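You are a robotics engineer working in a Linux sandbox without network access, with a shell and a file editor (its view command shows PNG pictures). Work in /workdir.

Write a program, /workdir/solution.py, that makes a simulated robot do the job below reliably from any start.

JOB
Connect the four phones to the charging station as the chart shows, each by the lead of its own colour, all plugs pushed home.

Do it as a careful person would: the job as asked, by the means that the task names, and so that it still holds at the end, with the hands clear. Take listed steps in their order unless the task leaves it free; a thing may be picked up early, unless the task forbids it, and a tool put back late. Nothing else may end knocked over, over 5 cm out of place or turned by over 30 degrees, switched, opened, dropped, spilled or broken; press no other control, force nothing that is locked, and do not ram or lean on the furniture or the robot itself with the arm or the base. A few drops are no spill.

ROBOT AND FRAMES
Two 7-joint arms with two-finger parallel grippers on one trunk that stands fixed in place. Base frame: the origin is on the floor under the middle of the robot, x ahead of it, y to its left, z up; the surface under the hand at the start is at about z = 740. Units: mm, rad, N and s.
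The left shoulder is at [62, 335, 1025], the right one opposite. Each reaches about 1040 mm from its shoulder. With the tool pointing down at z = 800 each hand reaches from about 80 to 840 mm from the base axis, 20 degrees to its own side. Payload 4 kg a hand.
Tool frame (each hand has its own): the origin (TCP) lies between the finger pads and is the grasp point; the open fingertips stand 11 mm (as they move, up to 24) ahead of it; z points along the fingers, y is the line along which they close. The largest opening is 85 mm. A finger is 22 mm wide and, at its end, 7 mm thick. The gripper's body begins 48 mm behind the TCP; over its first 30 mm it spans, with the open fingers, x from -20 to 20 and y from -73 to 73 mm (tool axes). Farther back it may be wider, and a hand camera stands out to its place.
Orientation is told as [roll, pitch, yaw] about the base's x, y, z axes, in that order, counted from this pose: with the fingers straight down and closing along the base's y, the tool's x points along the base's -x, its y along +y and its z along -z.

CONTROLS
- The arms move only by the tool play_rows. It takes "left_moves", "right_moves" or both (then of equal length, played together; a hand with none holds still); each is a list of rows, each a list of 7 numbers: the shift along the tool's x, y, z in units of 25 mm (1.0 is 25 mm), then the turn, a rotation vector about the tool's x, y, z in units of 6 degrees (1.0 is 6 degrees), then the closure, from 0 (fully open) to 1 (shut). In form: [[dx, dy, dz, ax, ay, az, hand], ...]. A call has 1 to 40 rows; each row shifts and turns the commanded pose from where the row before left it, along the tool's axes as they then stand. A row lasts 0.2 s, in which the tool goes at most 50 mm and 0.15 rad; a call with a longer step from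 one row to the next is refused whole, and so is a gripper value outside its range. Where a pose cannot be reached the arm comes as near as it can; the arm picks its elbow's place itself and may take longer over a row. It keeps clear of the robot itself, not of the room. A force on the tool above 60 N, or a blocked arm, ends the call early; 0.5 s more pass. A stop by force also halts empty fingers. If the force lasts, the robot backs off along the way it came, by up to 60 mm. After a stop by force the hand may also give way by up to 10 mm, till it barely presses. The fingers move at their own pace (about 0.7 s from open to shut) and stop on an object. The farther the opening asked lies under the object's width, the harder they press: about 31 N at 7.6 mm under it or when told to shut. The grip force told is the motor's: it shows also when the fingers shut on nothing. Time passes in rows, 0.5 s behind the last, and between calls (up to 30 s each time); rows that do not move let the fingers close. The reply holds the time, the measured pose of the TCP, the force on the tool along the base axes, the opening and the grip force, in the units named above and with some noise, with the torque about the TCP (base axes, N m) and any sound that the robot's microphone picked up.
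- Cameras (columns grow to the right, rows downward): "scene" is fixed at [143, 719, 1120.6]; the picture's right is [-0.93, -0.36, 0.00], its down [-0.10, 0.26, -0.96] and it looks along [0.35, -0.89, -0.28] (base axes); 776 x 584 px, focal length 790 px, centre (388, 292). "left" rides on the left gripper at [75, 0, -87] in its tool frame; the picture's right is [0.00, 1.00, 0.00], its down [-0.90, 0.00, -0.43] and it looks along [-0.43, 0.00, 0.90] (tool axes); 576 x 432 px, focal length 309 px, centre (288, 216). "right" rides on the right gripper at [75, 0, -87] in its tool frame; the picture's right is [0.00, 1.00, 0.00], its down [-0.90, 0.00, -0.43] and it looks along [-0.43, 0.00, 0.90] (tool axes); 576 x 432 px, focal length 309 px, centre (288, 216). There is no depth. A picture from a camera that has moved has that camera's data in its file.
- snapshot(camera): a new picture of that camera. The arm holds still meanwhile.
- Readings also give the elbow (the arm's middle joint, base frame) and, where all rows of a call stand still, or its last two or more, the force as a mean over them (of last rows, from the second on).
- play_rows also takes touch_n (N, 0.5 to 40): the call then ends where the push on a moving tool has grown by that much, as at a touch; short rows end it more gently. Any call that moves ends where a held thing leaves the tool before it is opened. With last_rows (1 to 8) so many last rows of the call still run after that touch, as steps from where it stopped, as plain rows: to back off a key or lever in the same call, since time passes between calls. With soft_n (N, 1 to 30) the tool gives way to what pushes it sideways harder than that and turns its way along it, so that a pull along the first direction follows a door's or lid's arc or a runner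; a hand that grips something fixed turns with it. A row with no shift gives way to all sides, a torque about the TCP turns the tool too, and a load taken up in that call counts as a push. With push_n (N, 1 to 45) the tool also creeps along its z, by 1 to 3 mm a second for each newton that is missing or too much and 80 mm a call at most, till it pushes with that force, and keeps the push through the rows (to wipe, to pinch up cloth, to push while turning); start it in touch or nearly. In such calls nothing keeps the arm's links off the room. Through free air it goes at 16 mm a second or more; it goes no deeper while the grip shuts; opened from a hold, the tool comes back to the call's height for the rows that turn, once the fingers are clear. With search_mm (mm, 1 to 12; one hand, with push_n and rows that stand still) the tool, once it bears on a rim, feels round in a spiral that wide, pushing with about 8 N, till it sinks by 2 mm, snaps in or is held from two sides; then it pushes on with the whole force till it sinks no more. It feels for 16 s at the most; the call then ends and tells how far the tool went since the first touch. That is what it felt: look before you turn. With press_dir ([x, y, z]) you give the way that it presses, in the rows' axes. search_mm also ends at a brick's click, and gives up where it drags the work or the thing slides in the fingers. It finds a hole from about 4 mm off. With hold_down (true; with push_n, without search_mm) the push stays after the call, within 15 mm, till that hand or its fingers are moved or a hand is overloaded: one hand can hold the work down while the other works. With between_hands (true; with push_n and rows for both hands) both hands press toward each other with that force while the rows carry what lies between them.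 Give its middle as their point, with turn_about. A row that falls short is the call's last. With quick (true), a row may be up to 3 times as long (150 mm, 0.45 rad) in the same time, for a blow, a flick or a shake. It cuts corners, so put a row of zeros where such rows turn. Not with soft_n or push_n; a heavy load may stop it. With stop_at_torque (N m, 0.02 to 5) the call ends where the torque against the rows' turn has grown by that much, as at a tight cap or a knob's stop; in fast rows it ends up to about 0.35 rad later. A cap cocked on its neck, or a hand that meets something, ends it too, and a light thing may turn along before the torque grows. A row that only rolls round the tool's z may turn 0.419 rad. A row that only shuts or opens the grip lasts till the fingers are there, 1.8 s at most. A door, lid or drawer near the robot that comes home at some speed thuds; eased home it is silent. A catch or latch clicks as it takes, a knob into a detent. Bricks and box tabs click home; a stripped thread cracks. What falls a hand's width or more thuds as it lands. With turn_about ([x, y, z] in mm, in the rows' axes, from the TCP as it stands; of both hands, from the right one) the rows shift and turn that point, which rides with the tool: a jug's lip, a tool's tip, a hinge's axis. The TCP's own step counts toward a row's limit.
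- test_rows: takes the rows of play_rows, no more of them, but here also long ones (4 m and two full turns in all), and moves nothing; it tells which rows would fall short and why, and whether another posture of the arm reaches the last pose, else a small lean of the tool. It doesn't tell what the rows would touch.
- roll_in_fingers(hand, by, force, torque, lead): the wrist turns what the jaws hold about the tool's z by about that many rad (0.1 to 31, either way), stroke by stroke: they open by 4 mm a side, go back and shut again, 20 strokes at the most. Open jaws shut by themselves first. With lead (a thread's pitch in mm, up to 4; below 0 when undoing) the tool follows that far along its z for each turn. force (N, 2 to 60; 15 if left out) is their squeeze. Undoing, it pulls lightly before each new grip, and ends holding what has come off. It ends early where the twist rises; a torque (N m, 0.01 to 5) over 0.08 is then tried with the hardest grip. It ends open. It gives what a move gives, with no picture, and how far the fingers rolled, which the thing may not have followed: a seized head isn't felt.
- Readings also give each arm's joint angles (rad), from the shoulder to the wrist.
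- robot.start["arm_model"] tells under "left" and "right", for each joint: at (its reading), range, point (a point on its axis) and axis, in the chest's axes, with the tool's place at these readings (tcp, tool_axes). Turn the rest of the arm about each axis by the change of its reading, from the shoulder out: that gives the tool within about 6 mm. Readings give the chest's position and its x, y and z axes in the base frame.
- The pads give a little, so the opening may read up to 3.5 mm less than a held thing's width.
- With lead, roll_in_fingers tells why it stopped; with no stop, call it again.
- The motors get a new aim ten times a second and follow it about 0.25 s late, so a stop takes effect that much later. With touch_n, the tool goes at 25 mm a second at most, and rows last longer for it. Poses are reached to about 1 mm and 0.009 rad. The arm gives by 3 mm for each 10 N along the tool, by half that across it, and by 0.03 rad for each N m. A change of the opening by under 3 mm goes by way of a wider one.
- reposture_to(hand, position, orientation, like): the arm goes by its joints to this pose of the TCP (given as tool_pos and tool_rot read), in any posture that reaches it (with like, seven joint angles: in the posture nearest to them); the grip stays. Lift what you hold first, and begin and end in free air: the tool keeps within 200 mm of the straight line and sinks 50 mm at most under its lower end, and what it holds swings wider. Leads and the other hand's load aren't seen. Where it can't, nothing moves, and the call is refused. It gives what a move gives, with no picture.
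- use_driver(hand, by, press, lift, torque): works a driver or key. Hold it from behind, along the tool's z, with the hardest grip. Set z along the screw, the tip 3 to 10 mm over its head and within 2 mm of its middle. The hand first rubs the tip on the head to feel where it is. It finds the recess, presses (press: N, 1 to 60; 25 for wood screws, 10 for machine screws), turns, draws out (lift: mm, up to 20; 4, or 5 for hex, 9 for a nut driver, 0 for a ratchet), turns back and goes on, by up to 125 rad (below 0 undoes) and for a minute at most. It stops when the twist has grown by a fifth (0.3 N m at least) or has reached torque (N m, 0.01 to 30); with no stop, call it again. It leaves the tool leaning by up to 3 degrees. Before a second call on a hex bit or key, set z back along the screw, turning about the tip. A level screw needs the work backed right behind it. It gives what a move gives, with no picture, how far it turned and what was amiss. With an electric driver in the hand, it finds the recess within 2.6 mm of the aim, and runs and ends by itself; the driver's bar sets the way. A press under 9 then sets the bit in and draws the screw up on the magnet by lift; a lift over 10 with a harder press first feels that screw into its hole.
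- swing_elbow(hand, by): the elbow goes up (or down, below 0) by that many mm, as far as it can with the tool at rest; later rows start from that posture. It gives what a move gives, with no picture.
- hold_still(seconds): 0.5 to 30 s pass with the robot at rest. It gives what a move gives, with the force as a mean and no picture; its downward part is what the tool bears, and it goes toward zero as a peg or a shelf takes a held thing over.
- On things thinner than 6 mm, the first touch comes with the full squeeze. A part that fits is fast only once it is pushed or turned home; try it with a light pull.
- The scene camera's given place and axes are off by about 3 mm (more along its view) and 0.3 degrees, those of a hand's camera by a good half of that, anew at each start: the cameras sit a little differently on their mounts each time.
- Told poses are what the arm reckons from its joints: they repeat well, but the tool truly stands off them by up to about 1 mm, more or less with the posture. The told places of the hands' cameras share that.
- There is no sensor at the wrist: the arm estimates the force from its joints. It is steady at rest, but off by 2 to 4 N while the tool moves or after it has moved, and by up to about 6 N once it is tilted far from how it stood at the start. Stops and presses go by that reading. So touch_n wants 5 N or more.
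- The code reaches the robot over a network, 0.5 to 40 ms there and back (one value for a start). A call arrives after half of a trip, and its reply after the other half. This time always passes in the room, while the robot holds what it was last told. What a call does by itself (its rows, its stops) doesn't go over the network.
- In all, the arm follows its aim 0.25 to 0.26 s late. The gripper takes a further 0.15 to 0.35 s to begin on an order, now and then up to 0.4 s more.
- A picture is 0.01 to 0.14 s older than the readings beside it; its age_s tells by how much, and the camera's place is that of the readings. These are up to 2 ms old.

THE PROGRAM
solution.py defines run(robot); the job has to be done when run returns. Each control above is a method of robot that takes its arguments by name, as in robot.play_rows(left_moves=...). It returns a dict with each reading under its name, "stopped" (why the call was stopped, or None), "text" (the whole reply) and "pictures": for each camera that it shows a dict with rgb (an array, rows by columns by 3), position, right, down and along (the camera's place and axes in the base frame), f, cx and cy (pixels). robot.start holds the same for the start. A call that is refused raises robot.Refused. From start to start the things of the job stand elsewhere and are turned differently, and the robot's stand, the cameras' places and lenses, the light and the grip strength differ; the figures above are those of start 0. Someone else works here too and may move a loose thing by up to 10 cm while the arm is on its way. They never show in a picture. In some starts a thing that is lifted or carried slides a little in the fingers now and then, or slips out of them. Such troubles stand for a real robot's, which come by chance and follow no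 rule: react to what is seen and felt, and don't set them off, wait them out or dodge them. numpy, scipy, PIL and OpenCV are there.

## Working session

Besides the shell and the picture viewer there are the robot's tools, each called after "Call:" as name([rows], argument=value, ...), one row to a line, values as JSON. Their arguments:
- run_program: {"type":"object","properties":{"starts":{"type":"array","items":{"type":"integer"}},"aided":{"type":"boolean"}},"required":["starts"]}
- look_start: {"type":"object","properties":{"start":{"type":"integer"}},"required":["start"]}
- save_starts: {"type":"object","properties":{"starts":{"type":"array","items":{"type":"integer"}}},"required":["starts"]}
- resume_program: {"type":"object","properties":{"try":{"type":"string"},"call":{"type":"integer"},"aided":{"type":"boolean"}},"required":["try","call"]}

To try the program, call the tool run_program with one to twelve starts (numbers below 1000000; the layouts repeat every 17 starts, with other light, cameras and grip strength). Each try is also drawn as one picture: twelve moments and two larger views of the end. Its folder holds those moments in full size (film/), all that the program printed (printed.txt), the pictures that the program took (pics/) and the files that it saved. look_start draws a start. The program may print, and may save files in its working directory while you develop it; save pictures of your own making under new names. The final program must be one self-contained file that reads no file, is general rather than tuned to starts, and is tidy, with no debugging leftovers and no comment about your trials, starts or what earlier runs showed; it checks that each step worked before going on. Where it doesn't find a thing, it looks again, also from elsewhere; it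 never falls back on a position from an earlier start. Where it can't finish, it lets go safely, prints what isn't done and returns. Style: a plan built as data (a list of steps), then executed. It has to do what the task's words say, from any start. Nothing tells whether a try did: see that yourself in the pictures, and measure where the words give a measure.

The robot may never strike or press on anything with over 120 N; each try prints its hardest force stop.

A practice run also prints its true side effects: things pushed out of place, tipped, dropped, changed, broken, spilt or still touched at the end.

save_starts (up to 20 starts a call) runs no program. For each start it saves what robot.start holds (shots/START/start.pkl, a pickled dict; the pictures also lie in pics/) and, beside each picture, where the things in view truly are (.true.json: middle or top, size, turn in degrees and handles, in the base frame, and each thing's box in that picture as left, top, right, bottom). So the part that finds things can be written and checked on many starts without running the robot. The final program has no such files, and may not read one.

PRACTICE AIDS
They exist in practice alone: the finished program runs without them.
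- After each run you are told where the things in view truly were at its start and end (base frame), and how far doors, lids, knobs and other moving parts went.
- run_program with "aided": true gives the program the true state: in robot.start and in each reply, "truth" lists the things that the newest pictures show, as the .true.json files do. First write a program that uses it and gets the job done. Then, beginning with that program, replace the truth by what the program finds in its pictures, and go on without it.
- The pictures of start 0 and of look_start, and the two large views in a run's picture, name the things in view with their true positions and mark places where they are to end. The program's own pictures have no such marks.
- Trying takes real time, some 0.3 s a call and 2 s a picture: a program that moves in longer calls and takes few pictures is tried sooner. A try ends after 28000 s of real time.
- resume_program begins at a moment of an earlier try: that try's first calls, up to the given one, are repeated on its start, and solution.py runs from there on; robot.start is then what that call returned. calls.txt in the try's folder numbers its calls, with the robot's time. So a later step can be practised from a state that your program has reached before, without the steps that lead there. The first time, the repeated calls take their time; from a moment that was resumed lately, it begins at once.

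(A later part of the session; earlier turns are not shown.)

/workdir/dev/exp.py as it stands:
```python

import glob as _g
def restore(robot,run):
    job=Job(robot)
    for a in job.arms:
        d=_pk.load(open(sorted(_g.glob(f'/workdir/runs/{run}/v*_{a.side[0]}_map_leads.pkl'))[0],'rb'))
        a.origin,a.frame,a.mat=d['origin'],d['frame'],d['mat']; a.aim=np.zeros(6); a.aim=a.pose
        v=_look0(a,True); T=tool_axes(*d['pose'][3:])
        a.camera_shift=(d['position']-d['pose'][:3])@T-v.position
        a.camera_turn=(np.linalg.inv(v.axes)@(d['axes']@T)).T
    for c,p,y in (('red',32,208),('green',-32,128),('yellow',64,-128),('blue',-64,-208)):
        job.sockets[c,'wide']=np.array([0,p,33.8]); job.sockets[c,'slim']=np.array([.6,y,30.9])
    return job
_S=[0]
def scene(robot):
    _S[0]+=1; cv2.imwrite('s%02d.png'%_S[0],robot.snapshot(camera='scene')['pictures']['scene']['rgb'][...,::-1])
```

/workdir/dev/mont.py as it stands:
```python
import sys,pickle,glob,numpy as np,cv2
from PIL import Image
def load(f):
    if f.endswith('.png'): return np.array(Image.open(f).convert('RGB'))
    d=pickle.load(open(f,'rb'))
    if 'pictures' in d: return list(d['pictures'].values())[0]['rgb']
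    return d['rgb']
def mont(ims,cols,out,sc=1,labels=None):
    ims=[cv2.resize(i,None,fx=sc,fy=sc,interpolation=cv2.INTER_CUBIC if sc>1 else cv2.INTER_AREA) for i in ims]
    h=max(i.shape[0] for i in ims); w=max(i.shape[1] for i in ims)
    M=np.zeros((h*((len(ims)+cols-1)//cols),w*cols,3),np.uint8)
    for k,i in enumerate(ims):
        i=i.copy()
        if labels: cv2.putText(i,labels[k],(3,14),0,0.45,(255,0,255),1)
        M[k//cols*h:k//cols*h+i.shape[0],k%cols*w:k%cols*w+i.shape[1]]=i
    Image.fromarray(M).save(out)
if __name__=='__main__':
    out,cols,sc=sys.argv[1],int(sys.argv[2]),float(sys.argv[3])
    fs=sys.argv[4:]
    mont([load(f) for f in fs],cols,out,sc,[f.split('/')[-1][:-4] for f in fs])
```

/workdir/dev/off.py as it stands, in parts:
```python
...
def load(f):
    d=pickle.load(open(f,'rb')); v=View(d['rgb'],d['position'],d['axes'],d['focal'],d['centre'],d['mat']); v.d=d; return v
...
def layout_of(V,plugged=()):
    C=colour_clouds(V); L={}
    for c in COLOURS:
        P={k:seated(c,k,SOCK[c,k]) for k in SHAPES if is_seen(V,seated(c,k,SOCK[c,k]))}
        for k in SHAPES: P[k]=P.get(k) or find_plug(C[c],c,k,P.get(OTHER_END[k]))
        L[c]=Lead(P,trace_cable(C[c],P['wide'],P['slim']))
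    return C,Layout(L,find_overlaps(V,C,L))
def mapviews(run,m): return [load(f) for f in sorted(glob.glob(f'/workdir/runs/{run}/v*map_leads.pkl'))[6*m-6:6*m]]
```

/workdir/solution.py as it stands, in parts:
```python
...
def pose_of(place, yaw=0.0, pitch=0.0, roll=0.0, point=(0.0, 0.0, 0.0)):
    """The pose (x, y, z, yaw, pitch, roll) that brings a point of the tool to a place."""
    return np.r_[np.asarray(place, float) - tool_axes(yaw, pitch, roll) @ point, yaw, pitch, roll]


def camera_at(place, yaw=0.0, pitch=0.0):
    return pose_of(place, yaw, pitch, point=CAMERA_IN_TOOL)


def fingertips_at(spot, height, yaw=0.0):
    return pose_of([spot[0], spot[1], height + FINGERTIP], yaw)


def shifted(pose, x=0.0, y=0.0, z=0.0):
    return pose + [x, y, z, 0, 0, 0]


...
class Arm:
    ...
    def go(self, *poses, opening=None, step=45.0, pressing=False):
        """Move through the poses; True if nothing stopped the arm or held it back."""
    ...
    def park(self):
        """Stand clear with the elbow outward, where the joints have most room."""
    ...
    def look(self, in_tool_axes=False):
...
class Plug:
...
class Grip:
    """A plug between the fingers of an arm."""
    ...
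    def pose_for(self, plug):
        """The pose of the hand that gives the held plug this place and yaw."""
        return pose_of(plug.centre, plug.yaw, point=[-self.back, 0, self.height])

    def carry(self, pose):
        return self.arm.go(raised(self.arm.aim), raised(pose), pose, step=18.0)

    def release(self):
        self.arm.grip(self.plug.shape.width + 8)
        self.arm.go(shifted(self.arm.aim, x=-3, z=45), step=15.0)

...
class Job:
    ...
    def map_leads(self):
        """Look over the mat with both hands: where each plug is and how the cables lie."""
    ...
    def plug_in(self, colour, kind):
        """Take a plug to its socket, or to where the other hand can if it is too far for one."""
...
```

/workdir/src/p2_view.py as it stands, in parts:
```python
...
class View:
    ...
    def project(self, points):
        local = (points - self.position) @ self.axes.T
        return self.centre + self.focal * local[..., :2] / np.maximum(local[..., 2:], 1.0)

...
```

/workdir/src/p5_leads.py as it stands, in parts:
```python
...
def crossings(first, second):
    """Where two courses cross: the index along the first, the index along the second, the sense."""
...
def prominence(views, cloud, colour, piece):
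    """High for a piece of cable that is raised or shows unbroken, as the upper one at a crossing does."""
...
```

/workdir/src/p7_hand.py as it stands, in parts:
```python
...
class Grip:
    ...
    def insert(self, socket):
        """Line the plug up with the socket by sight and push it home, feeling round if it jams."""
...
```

View /workdir/v/a.png

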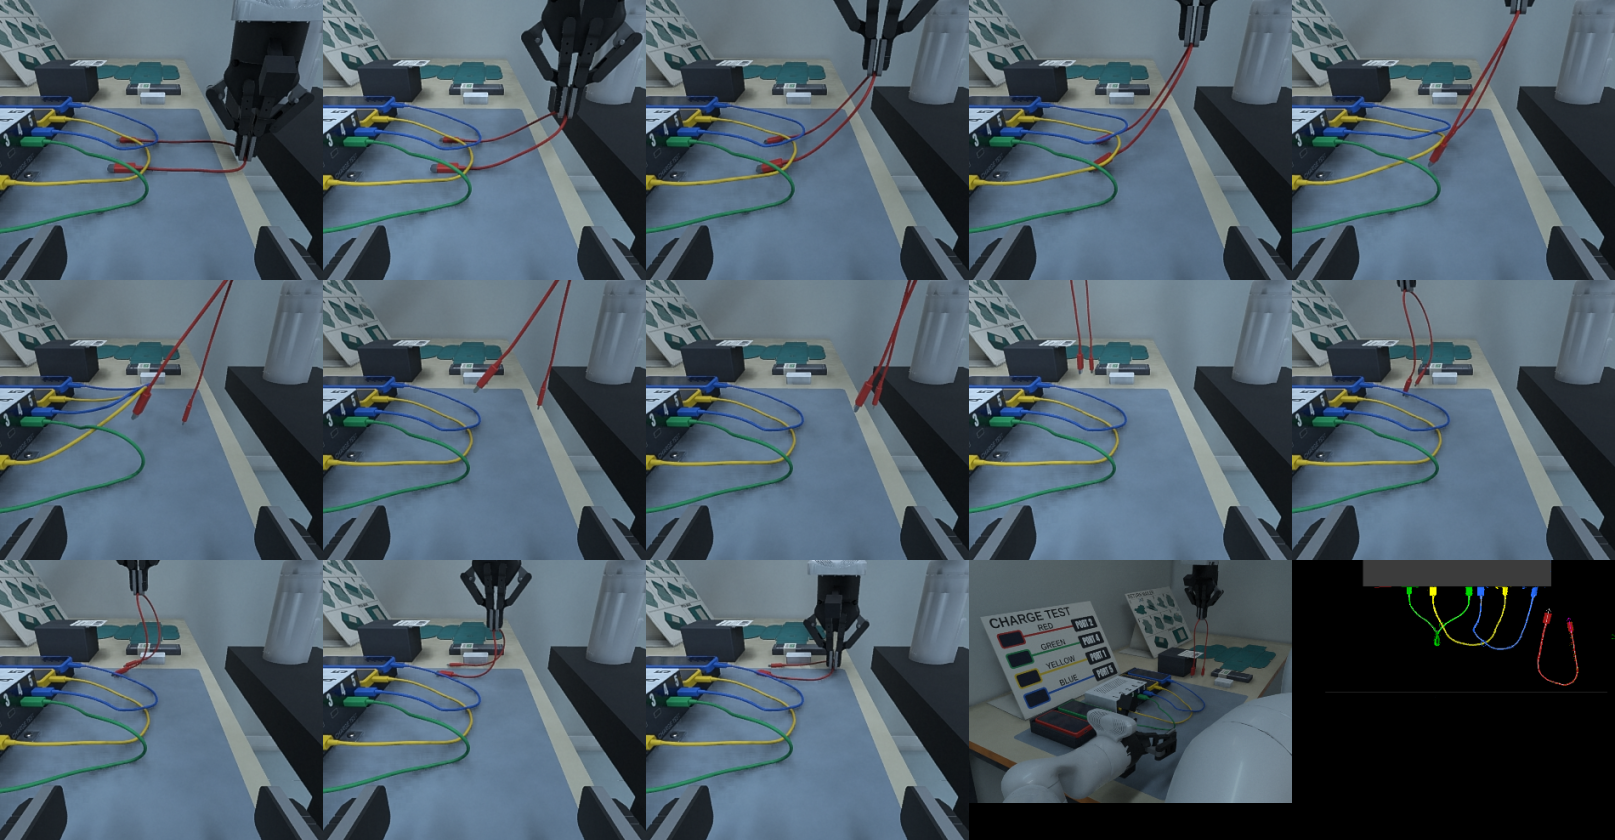

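```bash
cd /workdir && cat > dev/x2.py <<'E'
def run(robot):
    job=restore(robot,'011_start13'); L,R=job.arms
    R.go(camera_at([-170,-330,230],-1.57,1.35))
    g=Grip(L,Plug('blue','wide',np.array([-42,176,4.]),0.1),0.1)
    B=np.array([-70,74])
    L.go(shifted(L.aim,z=60),fingertips_at([-90,110],200),step=18.); R.look()
    L.go(fingertips_at(B,350),step=18.); R.look()
    L.go(fingertips_at(B,470),step=18.); robot.hold_still(seconds=2); R.look()
    L.go(fingertips_at([-50,90],400),step=12.); R.look()
    L.go(fingertips_at([-120,90],340),step=12.); R.look()
    L.go(fingertips_at([-170,120],200),step=12.); R.look()
    L.go(fingertips_at([-80,170],60),step=12.); R.look()
    L.go(fingertips_at([-60,170],1),step=8.,pressing=True); g.release(); R.look()
    L.park(); R.go(pose_of([-150,-400,320])); R.park()
    job.map_leads()
    job.plug_in('blue','slim')
    job.map_leads()
E
cat src/p*.py dev/hook.py dev/exp.py dev/x2.py > solution.py; ls shots | head -30; python3 - <<'E'
import json,glob
d=json.load(open(glob.glob('/workdir/shots/0/pics/*left.true.json')[0])); print(str(d)[:900])
E
```

```text
0
1
10
11
12
13
14
15
16
2
3
4
5
6
7
8
9
{'time_s': 0.0, 'things': [{'name': 'red lead', 'centre': [375.0, -122.0, 742.0], 'corners': [[319.0, -149.0, 742.0], [451.0, -185.0, 743.0], [467.0, -86.0, 744.0], [338.0, -73.0, 742.0]], 'top_z': 744.0, 'box': [66, 0, 161, 143]}, {'name': 'wide red plug', 'centre': [491.0, -90.0, 744.0], 'size': [16.0, 8.0, 35.0], 'yaw': -99.0, 'tilt': 90, 'foot_top_z': [740.0, 748.0], 'box': [152, 143, 166, 177]}, {'name': 'slim red plug', 'centre': [473.0, -188.0, 743.0], 'size': [12.0, 7.0, 30.0], 'yaw': -99.0, 'tilt': 90, 'foot_top_z': [740.0, 747.0], 'box': [73, 130, 87, 161]}, {'name': 'green lead', 'centre': [466.0, 214.0, 742.0], 'corners':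 [[403.0, 220.0, 742.0], [510.0, 125.0, 743.0], [564.0, 210.0, 744.0], [444.0, 270.0, 742.0]], 'top_z': 744.0, 'box': [322, 90, 441, 213]}, {'name': 'wide green plug', 'centre': [584.0, 196.0, 744.0], 'size': [16.0, 8.0, 35.0], 'yaw': -123.0, 'tilt': 90, 'foo
```

Call:
resume_program(try="011_start13", call=40, aided=true)

```text
start 13: the program ran to its end; ended at 181 s after 83 calls; force stops 0; side effects: none; picture: runs/013_start13/film.png
truly, at the start (base frame, mm): red lead middle [382.0, -9.0, 743.0]; wide red plug middle [497.0, 22.0, 744.0], turned -100.0 degrees; slim red plug middle [479.0, -77.0, 743.0], turned -100.0 degrees; green lead middle [495.0, 351.0, 742.0]; wide green plug middle [613.0, 336.0, 744.0], turned -122.0 degrees; slim green plug middle [560.0, 252.0, 743.0], turned -122.0 degrees; yellow lead middle [309.0, -95.0, 741.0]; wide yellow plug middle [395.0, -13.0, 744.0], turned -71.0 degrees; slim yellow plug middle [427.0, -107.0, 743.0], turned -71.0 degrees; blue lead middle [431.0, 156.0, 742.0]; wide blue plug middle [536.0, 211.0, 744.0], turned -87.0 degrees; slim blue plug middle [541.0, 111.0, 743.0], turned -87.0 degrees; red cased phone middle [646.0, 243.0, 771.0], turned -90.0 degrees; green cased phone middle [646.0, 163.0, 771.0], turned -90.0 degrees; yellow cased phone middle [646.0, -93.0, 771.0], turned -90.0 degrees; return label middle [568.0, -355.0, 815.0], turned -90.0 degrees
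truly, at the end (base frame, mm): red lead middle [382.0, -9.0, 743.0]; wide red plug middle [497.0, 22.0, 744.0], turned -100.0 degrees; slim red plug middle [479.0, -77.0, 743.0], turned -100.0 degrees; green lead middle [495.0, 351.0, 742.0]; wide green plug middle [613.0, 336.0, 744.0], turned -122.0 degrees; slim green plug middle [560.0, 252.0, 743.0], turned -122.0 degrees; yellow lead middle [309.0, -95.0, 741.0]; wide yellow plug middle [395.0, -13.0, 744.0], turned -71.0 degrees; slim yellow plug middle [427.0, -107.0, 743.0], turned -71.0 degrees; blue lead middle [476.0, -45.0, 752.0]; wide blue plug middle [514.0, 137.0, 746.0], turned -17.0 degrees; slim blue plug middle [568.0, -173.0, 771.0], turned -90.0 degrees; return label middle [568.0, -355.0, 815.0], turned -90.0 degrees; teal mailer left inner wall middle [447.0, -500.0, 741.0], turned to -0.0 degrees (shut 90.0, open 0.0); foam-packed phone middle [420.0, -395.0, 748.0], turned 0.0 degrees; teal mailer left wall top middle [447.0, -531.0, 741.0], turned to -0.0 degrees (shut 90.0, open 0.0)
truly, parts that move: teal mailer left inner wall turns from 90 (shut) to 0 (open) degrees: -0 at the start, -0 to -0 on the way, -0 at the end; teal mailer left wall top turns from 90 (shut) to 0 (open) degrees: -0 at the start, -0 to -0 on the way, -0 at the end
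```

```bash
cd /workdir; grep -vE "^    go|LOOK" runs/013_start13/log.txt | cut -c1-300; python3 - <<'E'
import sys; sys.path.insert(0,'/workdir/dev')
from mont import *
fs=sorted(glob.glob('/workdir/runs/013_start13/v0*_r_run.pkl'))
ims=[load(f)[0:330,140:440] for f in fs]+[load('/workdir/runs/013_start13/map0%d.png'%k)[40:370,200:500] for k in (1,2)]
mont(ims,5,'/workdir/v/a.png',1)
import json
for s in range(17):
    T={}
    for f in glob.glob(f'/workdir/shots/{s}/pics/*.true.json'):
        for t in json.load(open(f))['things']: T[t['name']]=t
    ph=[(n,t) for n,t in T.items() if 'cased' in n][0]; V={'red':208,'green':128,'yellow':-128,'blue':-208}
    o=np.array(ph[1]['centre'][:2])-[70.6,V[ph[0].split()[0]]]
    out=[]
    for c in V:
        w,sl=T.get(f'wide {c} plug'),T.get(f'slim {c} plug')
        p=w or sl
        if not p: out.append(c[0]+' ?'); continue
        a=np.radians(p['yaw']+90); h=np.array([np.cos(a),np.sin(a)]); n=np.array([-h[1],h[0]])
        m=np.array(p['centre'][:2])+n*(-49.5 if p is w else 49.5); ap=m-174*h
        out.append('%s m(%4d,%4d)%4d ap(%4d,%4d)'%(c[0],*(m-o),np.degrees(a),*(ap-o)))
    print('%2d'%s,o.round().astype(int),' | '.join(out))
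E
```

```text
   fit [-42.82 175.65   4.  ] [-42.72 175.59   3.67   0.05   0.  ] 0.8051044374219891 21.8
   ends [-16.2  13.6] height 20.29999999999996 width 16.1
MAP 1 wr [-82 -14   4] -6 | sr [-100 -112    3] -12 | wg [-18 220   4] -30 | sg [ 28 308   3] -30 | wy [-184  -50    4] 18 | sy [-150 -144    3] 18 | wb [-56 172   4] -6 | sb [-142   90    3] -12
TRUE wr [-77 -14   4] -10 t0 | sr [ -94 -113    3] -10 t0 | wg [ 39 300   4] -32 t0 | sg [-14 216   3] -32 t0 | wy [-179  -49    4] 19 t0 | sy [-146 -143    3] 19 t0 | wb [-52 171   5] -8 t-7 | sb [-139   89    3] -13 t0
   fit [-144.87   89.28    3.25] [-144.94   89.27    2.68   -0.22    0.  ] 0.9010893717357404 21.8
   ends [-15.6  11. ] height 21.25 width 12.0
   slide [-0.2 -0.4] socket [-2.1 -0.9  0. ] 0.73144406
   press short -0.3754480510457583 True
MAP 2 wr [-82 -14   4] -12 | sr [-100 -112    3] -6 | wg [-18 220   4] -30 | sg [ 26 310   3] -30 | wy [-184  -50    4] 18 | sy [-152 -146    3] 18 | wb [-60  96   4] 72
TRUE wr [-77 -14   4] -10 t0 | sr [ -94 -113    3] -10 t0 | wg [ 39 300   4] -32 t0 | sg [-14 216   3] -32 t0 | wy [-179  -49    4] 19 t0 | sy [-146 -143    3] 19 t0 | wb [-60 101   6] 73 t-9 | sb [  -5 -209   31] 0 t0
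 0 [575 -65] r m( -92, -73)  -9 ap(-264, -46) | g m( -18, 219) -33 ap(-164, 314) | y m(-108,-119)   9 ap(-280,-147) | b m( -67,  69) -24 ap(-226, 140)
 1 [525 -15] r m(-115, -59)  29 ap(-266,-146) | g m(-164, 135)  -4 ap(-338, 147) | y m( -97,-216) -17 ap(-264,-165) | b m( -36, 143)  21 ap(-199,  81)
 2 [625 -15] r m(-119, -66)  10 ap(-291, -96) | g m( -59, 256)  14 ap(-227, 211) | y m( -49,-204) -31 ap(-199,-114) | b m(-110,  80)  -9 ap(-282, 107)
 3 [475 -65] r m(-118, -59)  35 ap(-260,-159) | g m( -26, 112)  -3 ap(-200, 121) | y m( -16,-232)   9 ap(-188,-260) | b m( -35, 146)  -3 ap(-209, 155)
 4 [575  35] r m( -95,  11)   3 ap(-269,   2) | g m(-145, 197) -22 ap(-307, 262) | y m(-151, -92)   1 ap(-325, -95) | b m( -38,   3)  -4 ap(-212,  15)
 5 [525 -15] r m(-109, -73)   7 ap(-282, -94) | g m( -51, 213)  22 ap(-213, 147) | y m( -81,-204) -35 ap(-224,-104) | b m(-113,  54) -32 ap(-261, 146)
 6 [525  85] r m(-108,  26)  12 ap(-278,  -9) | g m(-105, 212)  28 ap(-258, 130) | y m(-113,-145) -27 ap(-268, -66) | b m( -88,  69)   3 ap(-262,  60)
 7 [575  35] r m(-107, -84) -18 ap(-273, -30) | g m(-164, 112)  13 ap(-333,  73) | y m( -65,-161) -14 ap(-234,-118) | b m( -41,  89)  18 ap(-206,  36)
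 8 [525  35] r m( -45, -70)  22 ap(-207,-136) | g m(-125, 196)   4 ap(-299, 184) | y m( -25,-255)  11 ap(-196,-288) | b m( -88,  87) -31 ap(-238, 177)
 9 [525  35] r m(-118, -68)   3 ap(-292, -77) | g m( -94, 219)  29 ap(-245, 132) | y m( -38, -91)  -8 ap(-210, -66) | b m(-101, -32)   1 ap(-275, -35)
10 [625 -15] r m(-100, -72)  19 ap(-264,-129) | g m( -31, 234) -12 ap(-201, 270) | y m( -64,-242)  35 ap(-206,-342) | b m( -49, 100) -25 ap(-207, 173)
11 [ 475 -115] r m(-103,  38) -13 ap(-273,  77) | g m( -65, 211)   1 ap(-239, 208) | y m( -40,-252) -26 ap(-196,-176) | b m( -31, -13)  -1 ap(-205, -10)
12 [ 525 -115] r m( -91, -64) -13 ap(-261, -25) | g m( -84, 132)   2 ap(-258, 126) | y m( -51,-254)  -1 ap(-225,-251) | b m( -35,  87)   2 ap(-209,  81)
13 [575  35] r m( -86, -61) -10 ap(-258, -31) | g m(  11, 259) -32 ap(-136, 351) | y m(-164, -94)  19 ap(-328,-151) | b m( -36, 126)   3 ap(-210, 117)
14 [525 -65] r m( -99,  15)  35 ap(-241, -84) | g m(-144, 206) -14 ap(-313, 249) | y m( -97,-227)  28 ap(-250,-309) | b m( -74,  75)   7 ap(-247,  54)
15 [475 -65] r m(-129,  39)  19 ap(-293, -17) | g m( -83, 239) -29 ap(-233, 326) | y m( -63,-123) -36 ap(-204, -20) | b m( -64,  70)  -7 ap(-237,  92)
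16 [525 -15] r m( -51,  14) -17 ap(-218,  65) | g m( -29, 219)   2 ap(-203, 213) | y m(-157,-136)  20 ap(-320,-196) | b m( -86,  70)   3 ap(-260,  61)
```

View /workdir/v/a.png

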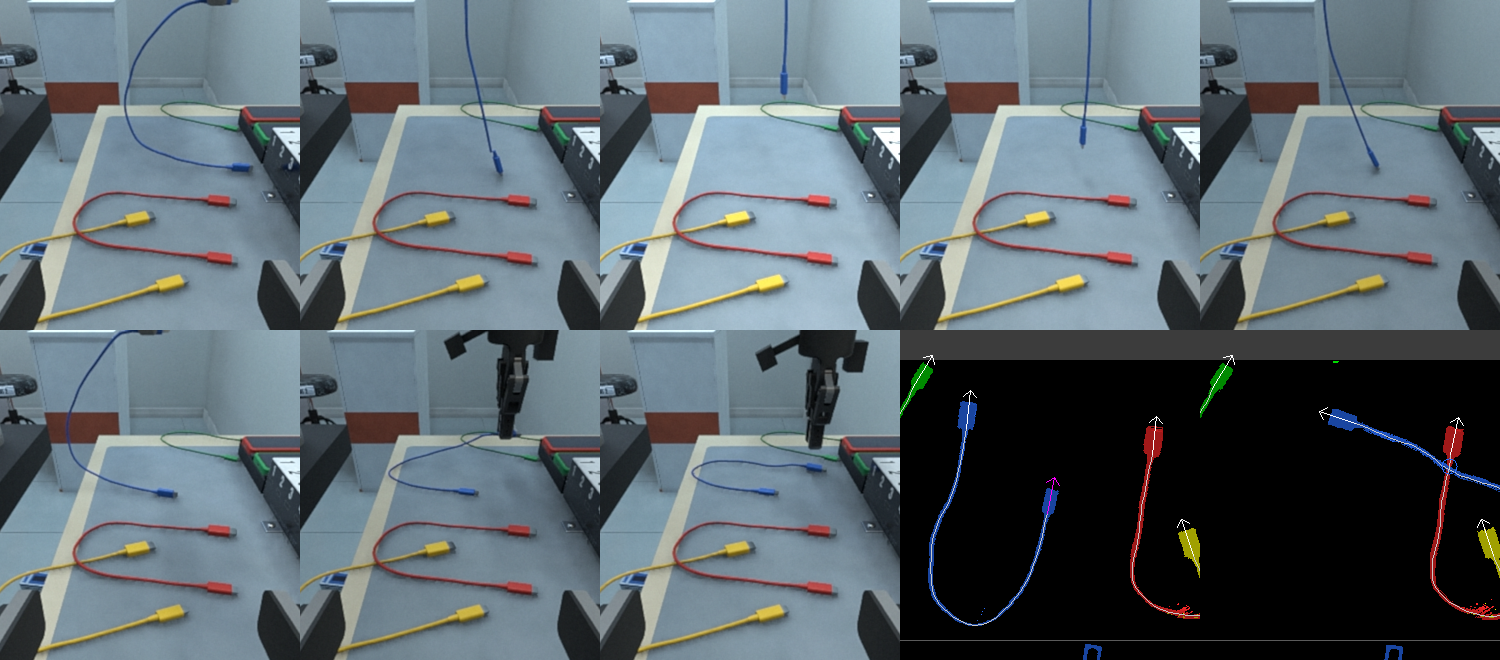

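```bash
cd /workdir && grep -A1 "^MAP 13" runs/011_start6/log.txt | cut -c1-330; grep -A1 "^MAP 16" runs/011_start9/log.txt | cut -c1-330; tail -2 runs/013_start13/calls.txt; cat > dev/x3.py <<'E'
def run(robot):
    job=restore(robot,'011_start13'); L,R=job.arms
    R.go(camera_at([-60,-250,130],-1.57,1.3))
    g=Grip(L,Plug('blue','wide',np.array([-60,96,4.]),1.26),1.26)
    g.carry(g.pose_for(Plug('blue','wide',np.array([-60,-40,60.]),0))); R.look(); R.go(pose_of([-150,-400,320])); R.park()
    try: g.insert(job.sockets['blue','wide'])
    except Trouble as t: print(t)
    g.release()
    g=Grip(L,Plug('green','slim',np.array([-17,218,3.2]),-0.55),-0.55)
    B=np.array([-10,305])
    L.go(shifted(L.aim,z=60),fingertips_at([-40,280],200),fingertips_at(B,350),fingertips_at(B,430),step=18.)
    L.go(fingertips_at([-30,170],430),step=12.); robot.hold_still(seconds=2); scene(robot)
    L.go(fingertips_at([-30,170],385),fingertips_at([-90,170],340),fingertips_at([-110,170],200),step=12.); scene(robot)
    L.go(fingertips_at([-40,128],100),step=12.)
    g.insert(job.sockets['green','slim']); g.release()
    job.plugged={('blue','wide'),('blue','slim'),('green','slim')}
    job.map_leads()
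    try: job.plug_in('green','wide')
    except Trouble as t: print(t)
    job.map_leads(); scene(robot)
E
cat src/p*.py dev/hook.py dev/exp.py dev/x3.py > solution.py
```

```text
MAP 13 wr [-58  36   4] -6 | sr [-148  -12    3] -18 | wg [-164  236    4] 24 | sg [-128  142    3] 24 | wy [-228  -18    4] -180 | wb [-100  120    4] 0 | sb [-86  28   3] 12
TRUE wr [-53  36   8] -6 t-4 | sr [-145  -15    3] -20 t0 | wg [-161  237    4] 23 t0 | sg [-124  144    3] 25 t0 | wy [-231  -19    5] 180 t-3 | sy [ -11 -127   31] 0 t0 | wb [-96 118   5] 1 t-2 | sb [-81  29   4] 12 t0
MAP 16 wr [-206  -22    4] 162 | wy [-170   38    4] 36
TRUE wr [-209  -20    5] 164 t0 | sr [ -5 210  31] 0 t1 | wg [ -6 -30  34] 0 t0 | sg [ -5 130  31] 0 t0 | wy [-164   43    4] 38 t0 | sy [  -8 -124   30] -12 t1 | wb [ -7 -62  34] 0 t-1 | sb [ -12 -204   31] -12 t0
122 180.2 s play_rows
123 181.1 s reposture_to
```

Call:
resume_program(try="013_start13", call=123, aided=true)

```text
start 13: the program crashed; ended at 217 s after 24 calls; force stops 0; side effects: none; picture: runs/014_start13/film.png
truly, at the start (base frame, mm): red lead middle [382.0, -9.0, 743.0]; wide red plug middle [497.0, 22.0, 744.0], turned -100.0 degrees; slim red plug middle [479.0, -77.0, 743.0], turned -100.0 degrees; green lead middle [495.0, 351.0, 742.0]; wide green plug middle [613.0, 336.0, 744.0], turned -122.0 degrees; slim green plug middle [560.0, 252.0, 743.0], turned -122.0 degrees; yellow lead middle [309.0, -95.0, 741.0]; wide yellow plug middle [395.0, -13.0, 744.0], turned -71.0 degrees; slim yellow plug middle [427.0, -107.0, 743.0], turned -71.0 degrees; blue lead middle [431.0, 156.0, 742.0]; wide blue plug middle [536.0, 211.0, 744.0], turned -87.0 degrees; slim blue plug middle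 [541.0, 111.0, 743.0], turned -87.0 degrees; red cased phone middle [646.0, 243.0, 771.0], turned -90.0 degrees; green cased phone middle [646.0, 163.0, 771.0], turned -90.0 degrees; yellow cased phone middle [646.0, -93.0, 771.0], turned -90.0 degrees; return label middle [568.0, -355.0, 815.0], turned -90.0 degrees
truly, at the end (base frame, mm): red lead middle [382.0, -9.0, 743.0]; wide red plug middle [497.0, 22.0, 744.0], turned -100.0 degrees; slim red plug middle [479.0, -77.0, 743.0], turned -100.0 degrees; green lead middle [495.0, 351.0, 742.0]; wide green plug middle [613.0, 336.0, 744.0], turned -122.0 degrees; slim green plug middle [560.0, 252.0, 743.0], turned -122.0 degrees; yellow lead middle [298.0, -98.0, 741.0]; wide yellow plug middle [395.0, -13.0, 744.0], turned -71.0 degrees; slim yellow plug middle [411.0, -141.0, 746.0], turned -83.0 degrees; blue lead middle [463.0, -97.0, 755.0]; wide blue plug middle [566.0, -29.0, 775.0], turned -90.0 degrees; slim blue plug middle [567.0, -173.0, 770.0], turned -91.0 degrees; red cased phone middle [646.0, 243.0, 771.0], turned -90.0 degrees; green cased phone middle [646.0, 163.0, 771.0], turned -90.0 degrees; chart middle [872.0, 93.0, 873.0], turned -90.0 degrees; return label middle [568.0, -355.0, 815.0], turned -90.0 degrees
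truly, parts that move: teal mailer left inner wall turns from 90 (shut) to 0 (open) degrees: -0 at the start, -0 to -0 on the way, -0 at the end; teal mailer left wall top turns from 90 (shut) to 0 (open) degrees: -0 at the start, -0 to -0 on the way, -0 at the end
Traceback (most recent call last):
  File "solution.py", line 1277, in run
    g=Grip(L,Plug('green','slim',np.array([-17,218,3.2]),-0.55),-0.55)
  File "solution.py", line 893, in __init__
    raise Awkward(f"there is no room for the fingers beside {plug}")
<run_path>.Awkward: there is no room for the fingers beside the slim green plug
```

```bash
cd /workdir; grep -vE "^    go|LOOK" runs/014_start13/log.txt | cut -c1-300; grep "NOT OK" runs/014_start13/log.txt; grep -B1 "press short" runs/014_start13/log.txt | cut -c1-170; python3 - <<'E'
import sys; sys.path.insert(0,'/workdir/dev')
from mont import *
d='/workdir/runs/014_start13/'
ims=[load(f)[0:330,80:500] for f in sorted(glob.glob(d+'v0*_r_run.pkl'))]+[cv2.resize(load(f)[100:560,100:700],(420,330)) for f in sorted(glob.glob(d+'s0*.png'))]+[load(f)[40:370,200:620] for f in sorted(glob.glob(d+'map*.png'))]
mont(ims,3,'/workdir/v/a.png',1)
E
```

```text
   fit [-60.59  96.82   4.  ] [-60.67  96.9    3.5    1.27   0.  ] 0.9131753693491244 21.8
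   ends [-17.6  10.6] height 20.200000000000053 width 16.1
   slide [1.2 1.6] socket [ 0.9 -0.3  0. ] 0.8064879
   press short -0.5618284323195937 True
    go r t=186.1 [ -60.05 -186.23   34.46   -1.57    1.3     0.  ] err [ 0.64 -0.89  4.04  7.13 -0.9   7.7 ] F [1.1, -3.4, 6.4] w 85.2  q [-0.8  1.6 -1.   1.7 -0.1  0.7  2.1] NOT OK None[]
    go r t=203.4 [-150. -400.  320.    0.    0.    0.] err [ 4.67 -1.62 -4.2   0.73  1.8   1.1 ] F [-0.1, -1.5, 0.2] w 85.2  q [-1.   0.5 -1.4  1.6  0.5  1.5  2.7] NOT OK None[]
    go l t=210.9 [ -4.  -64.3  54.    0.    0.    0. ] err [-9.62 -0.23  0.7  -0.75  1.6   0.9 ] F [-16.5, 3.3, 6.1] w 16.1 snap q [ 0.2  1.2 -1.1  1.1  1.   1.3  2. ] 
   press short -0.5618284323195937 True
```

View /workdir/v/a.png

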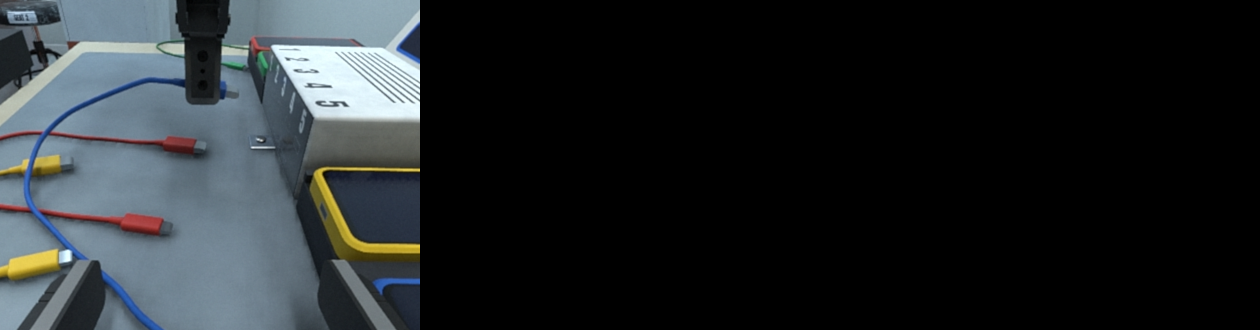

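```bash
cd /workdir && python3 - <<'E'
import json,glob,numpy as np
for s in range(17):
    T={}
    for f in glob.glob(f'/workdir/shots/{s}/pics/*.true.json'):
        for t in json.load(open(f))['things']: T[t['name']]=t
    ph=[(n,t) for n,t in T.items() if 'cased' in n][0]; V={'red':208,'green':128,'yellow':-128,'blue':-208}
    o=np.array(ph[1]['centre'][:2])-[70.6,V[ph[0].split()[0]]]
    print(s,[(n,(np.array(t['centre'][:2])-o).round().astype(int).tolist(),t.get('size')) for n,t in T.items() if 'centre' in t and not any(k in n for k in ('lead','plug','cased','chart','station','label','port')) and t['centre'][1]-o[1]>-400 and t['centre'][0]-o[0]<20])
E
cat > /tmp/t.py <<'E'
exec(open('/workdir/dev/off.py').read())
ims=[];lab=[]
for run in ('011_start6','011_start9','011_start3','011_start13','010_start4','010_start0'):
    V=mapviews(run,1) if run[:3]=='011' else [load(f) for f in sorted(glob.glob(f'/workdir/runs/{run}/v*map_leads.pkl'))[:6]]
    C,Lo=layout_of(V); L=Lo.leads
    for a,b in itertools.combinations(L,2):
        for i,j,s in crossings(L[a].course,L[b].course):
            p=[prominence(V,C[c],c,L[c].course[max(k-1,0):k+3]) for c,k in ((a,i),(b,j))]
            m=L[a].course[i]; v=min(V,key=lambda v:np.linalg.norm(v.position[:2]-m)); x,y=np.rint(v.project(np.r_[m,2])).astype(int)
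            ims.append(np.pad(v.rgb,((30,30),(30,30),(0,0)))[y+8:y+52,x+8:x+52].astype(np.uint8)); lab.append('%s %s%.2f %s%.2f'%(run[9:],a[0],p[0],b[0],p[1]))
mont(ims,8,'/workdir/v/a.png',4,lab)
E
python3 /tmp/t.py
```

```text
0 [('slim charger', [-155, -340], [56.0, 40.0, 17.0])]
1 []
2 [('slim charger', [-155, -340], [56.0, 40.0, 17.0])]
3 []
4 [('slim charger', [-155, -340], [56.0, 40.0, 17.0])]
5 []
6 []
7 []
8 []
9 []
10 [('slim charger', [-155, -340], [56.0, 40.0, 17.0])]
11 []
12 [('slim charger', [-155, -340], [56.0, 40.0, 17.0])]
13 []
14 []
15 []
16 []
```

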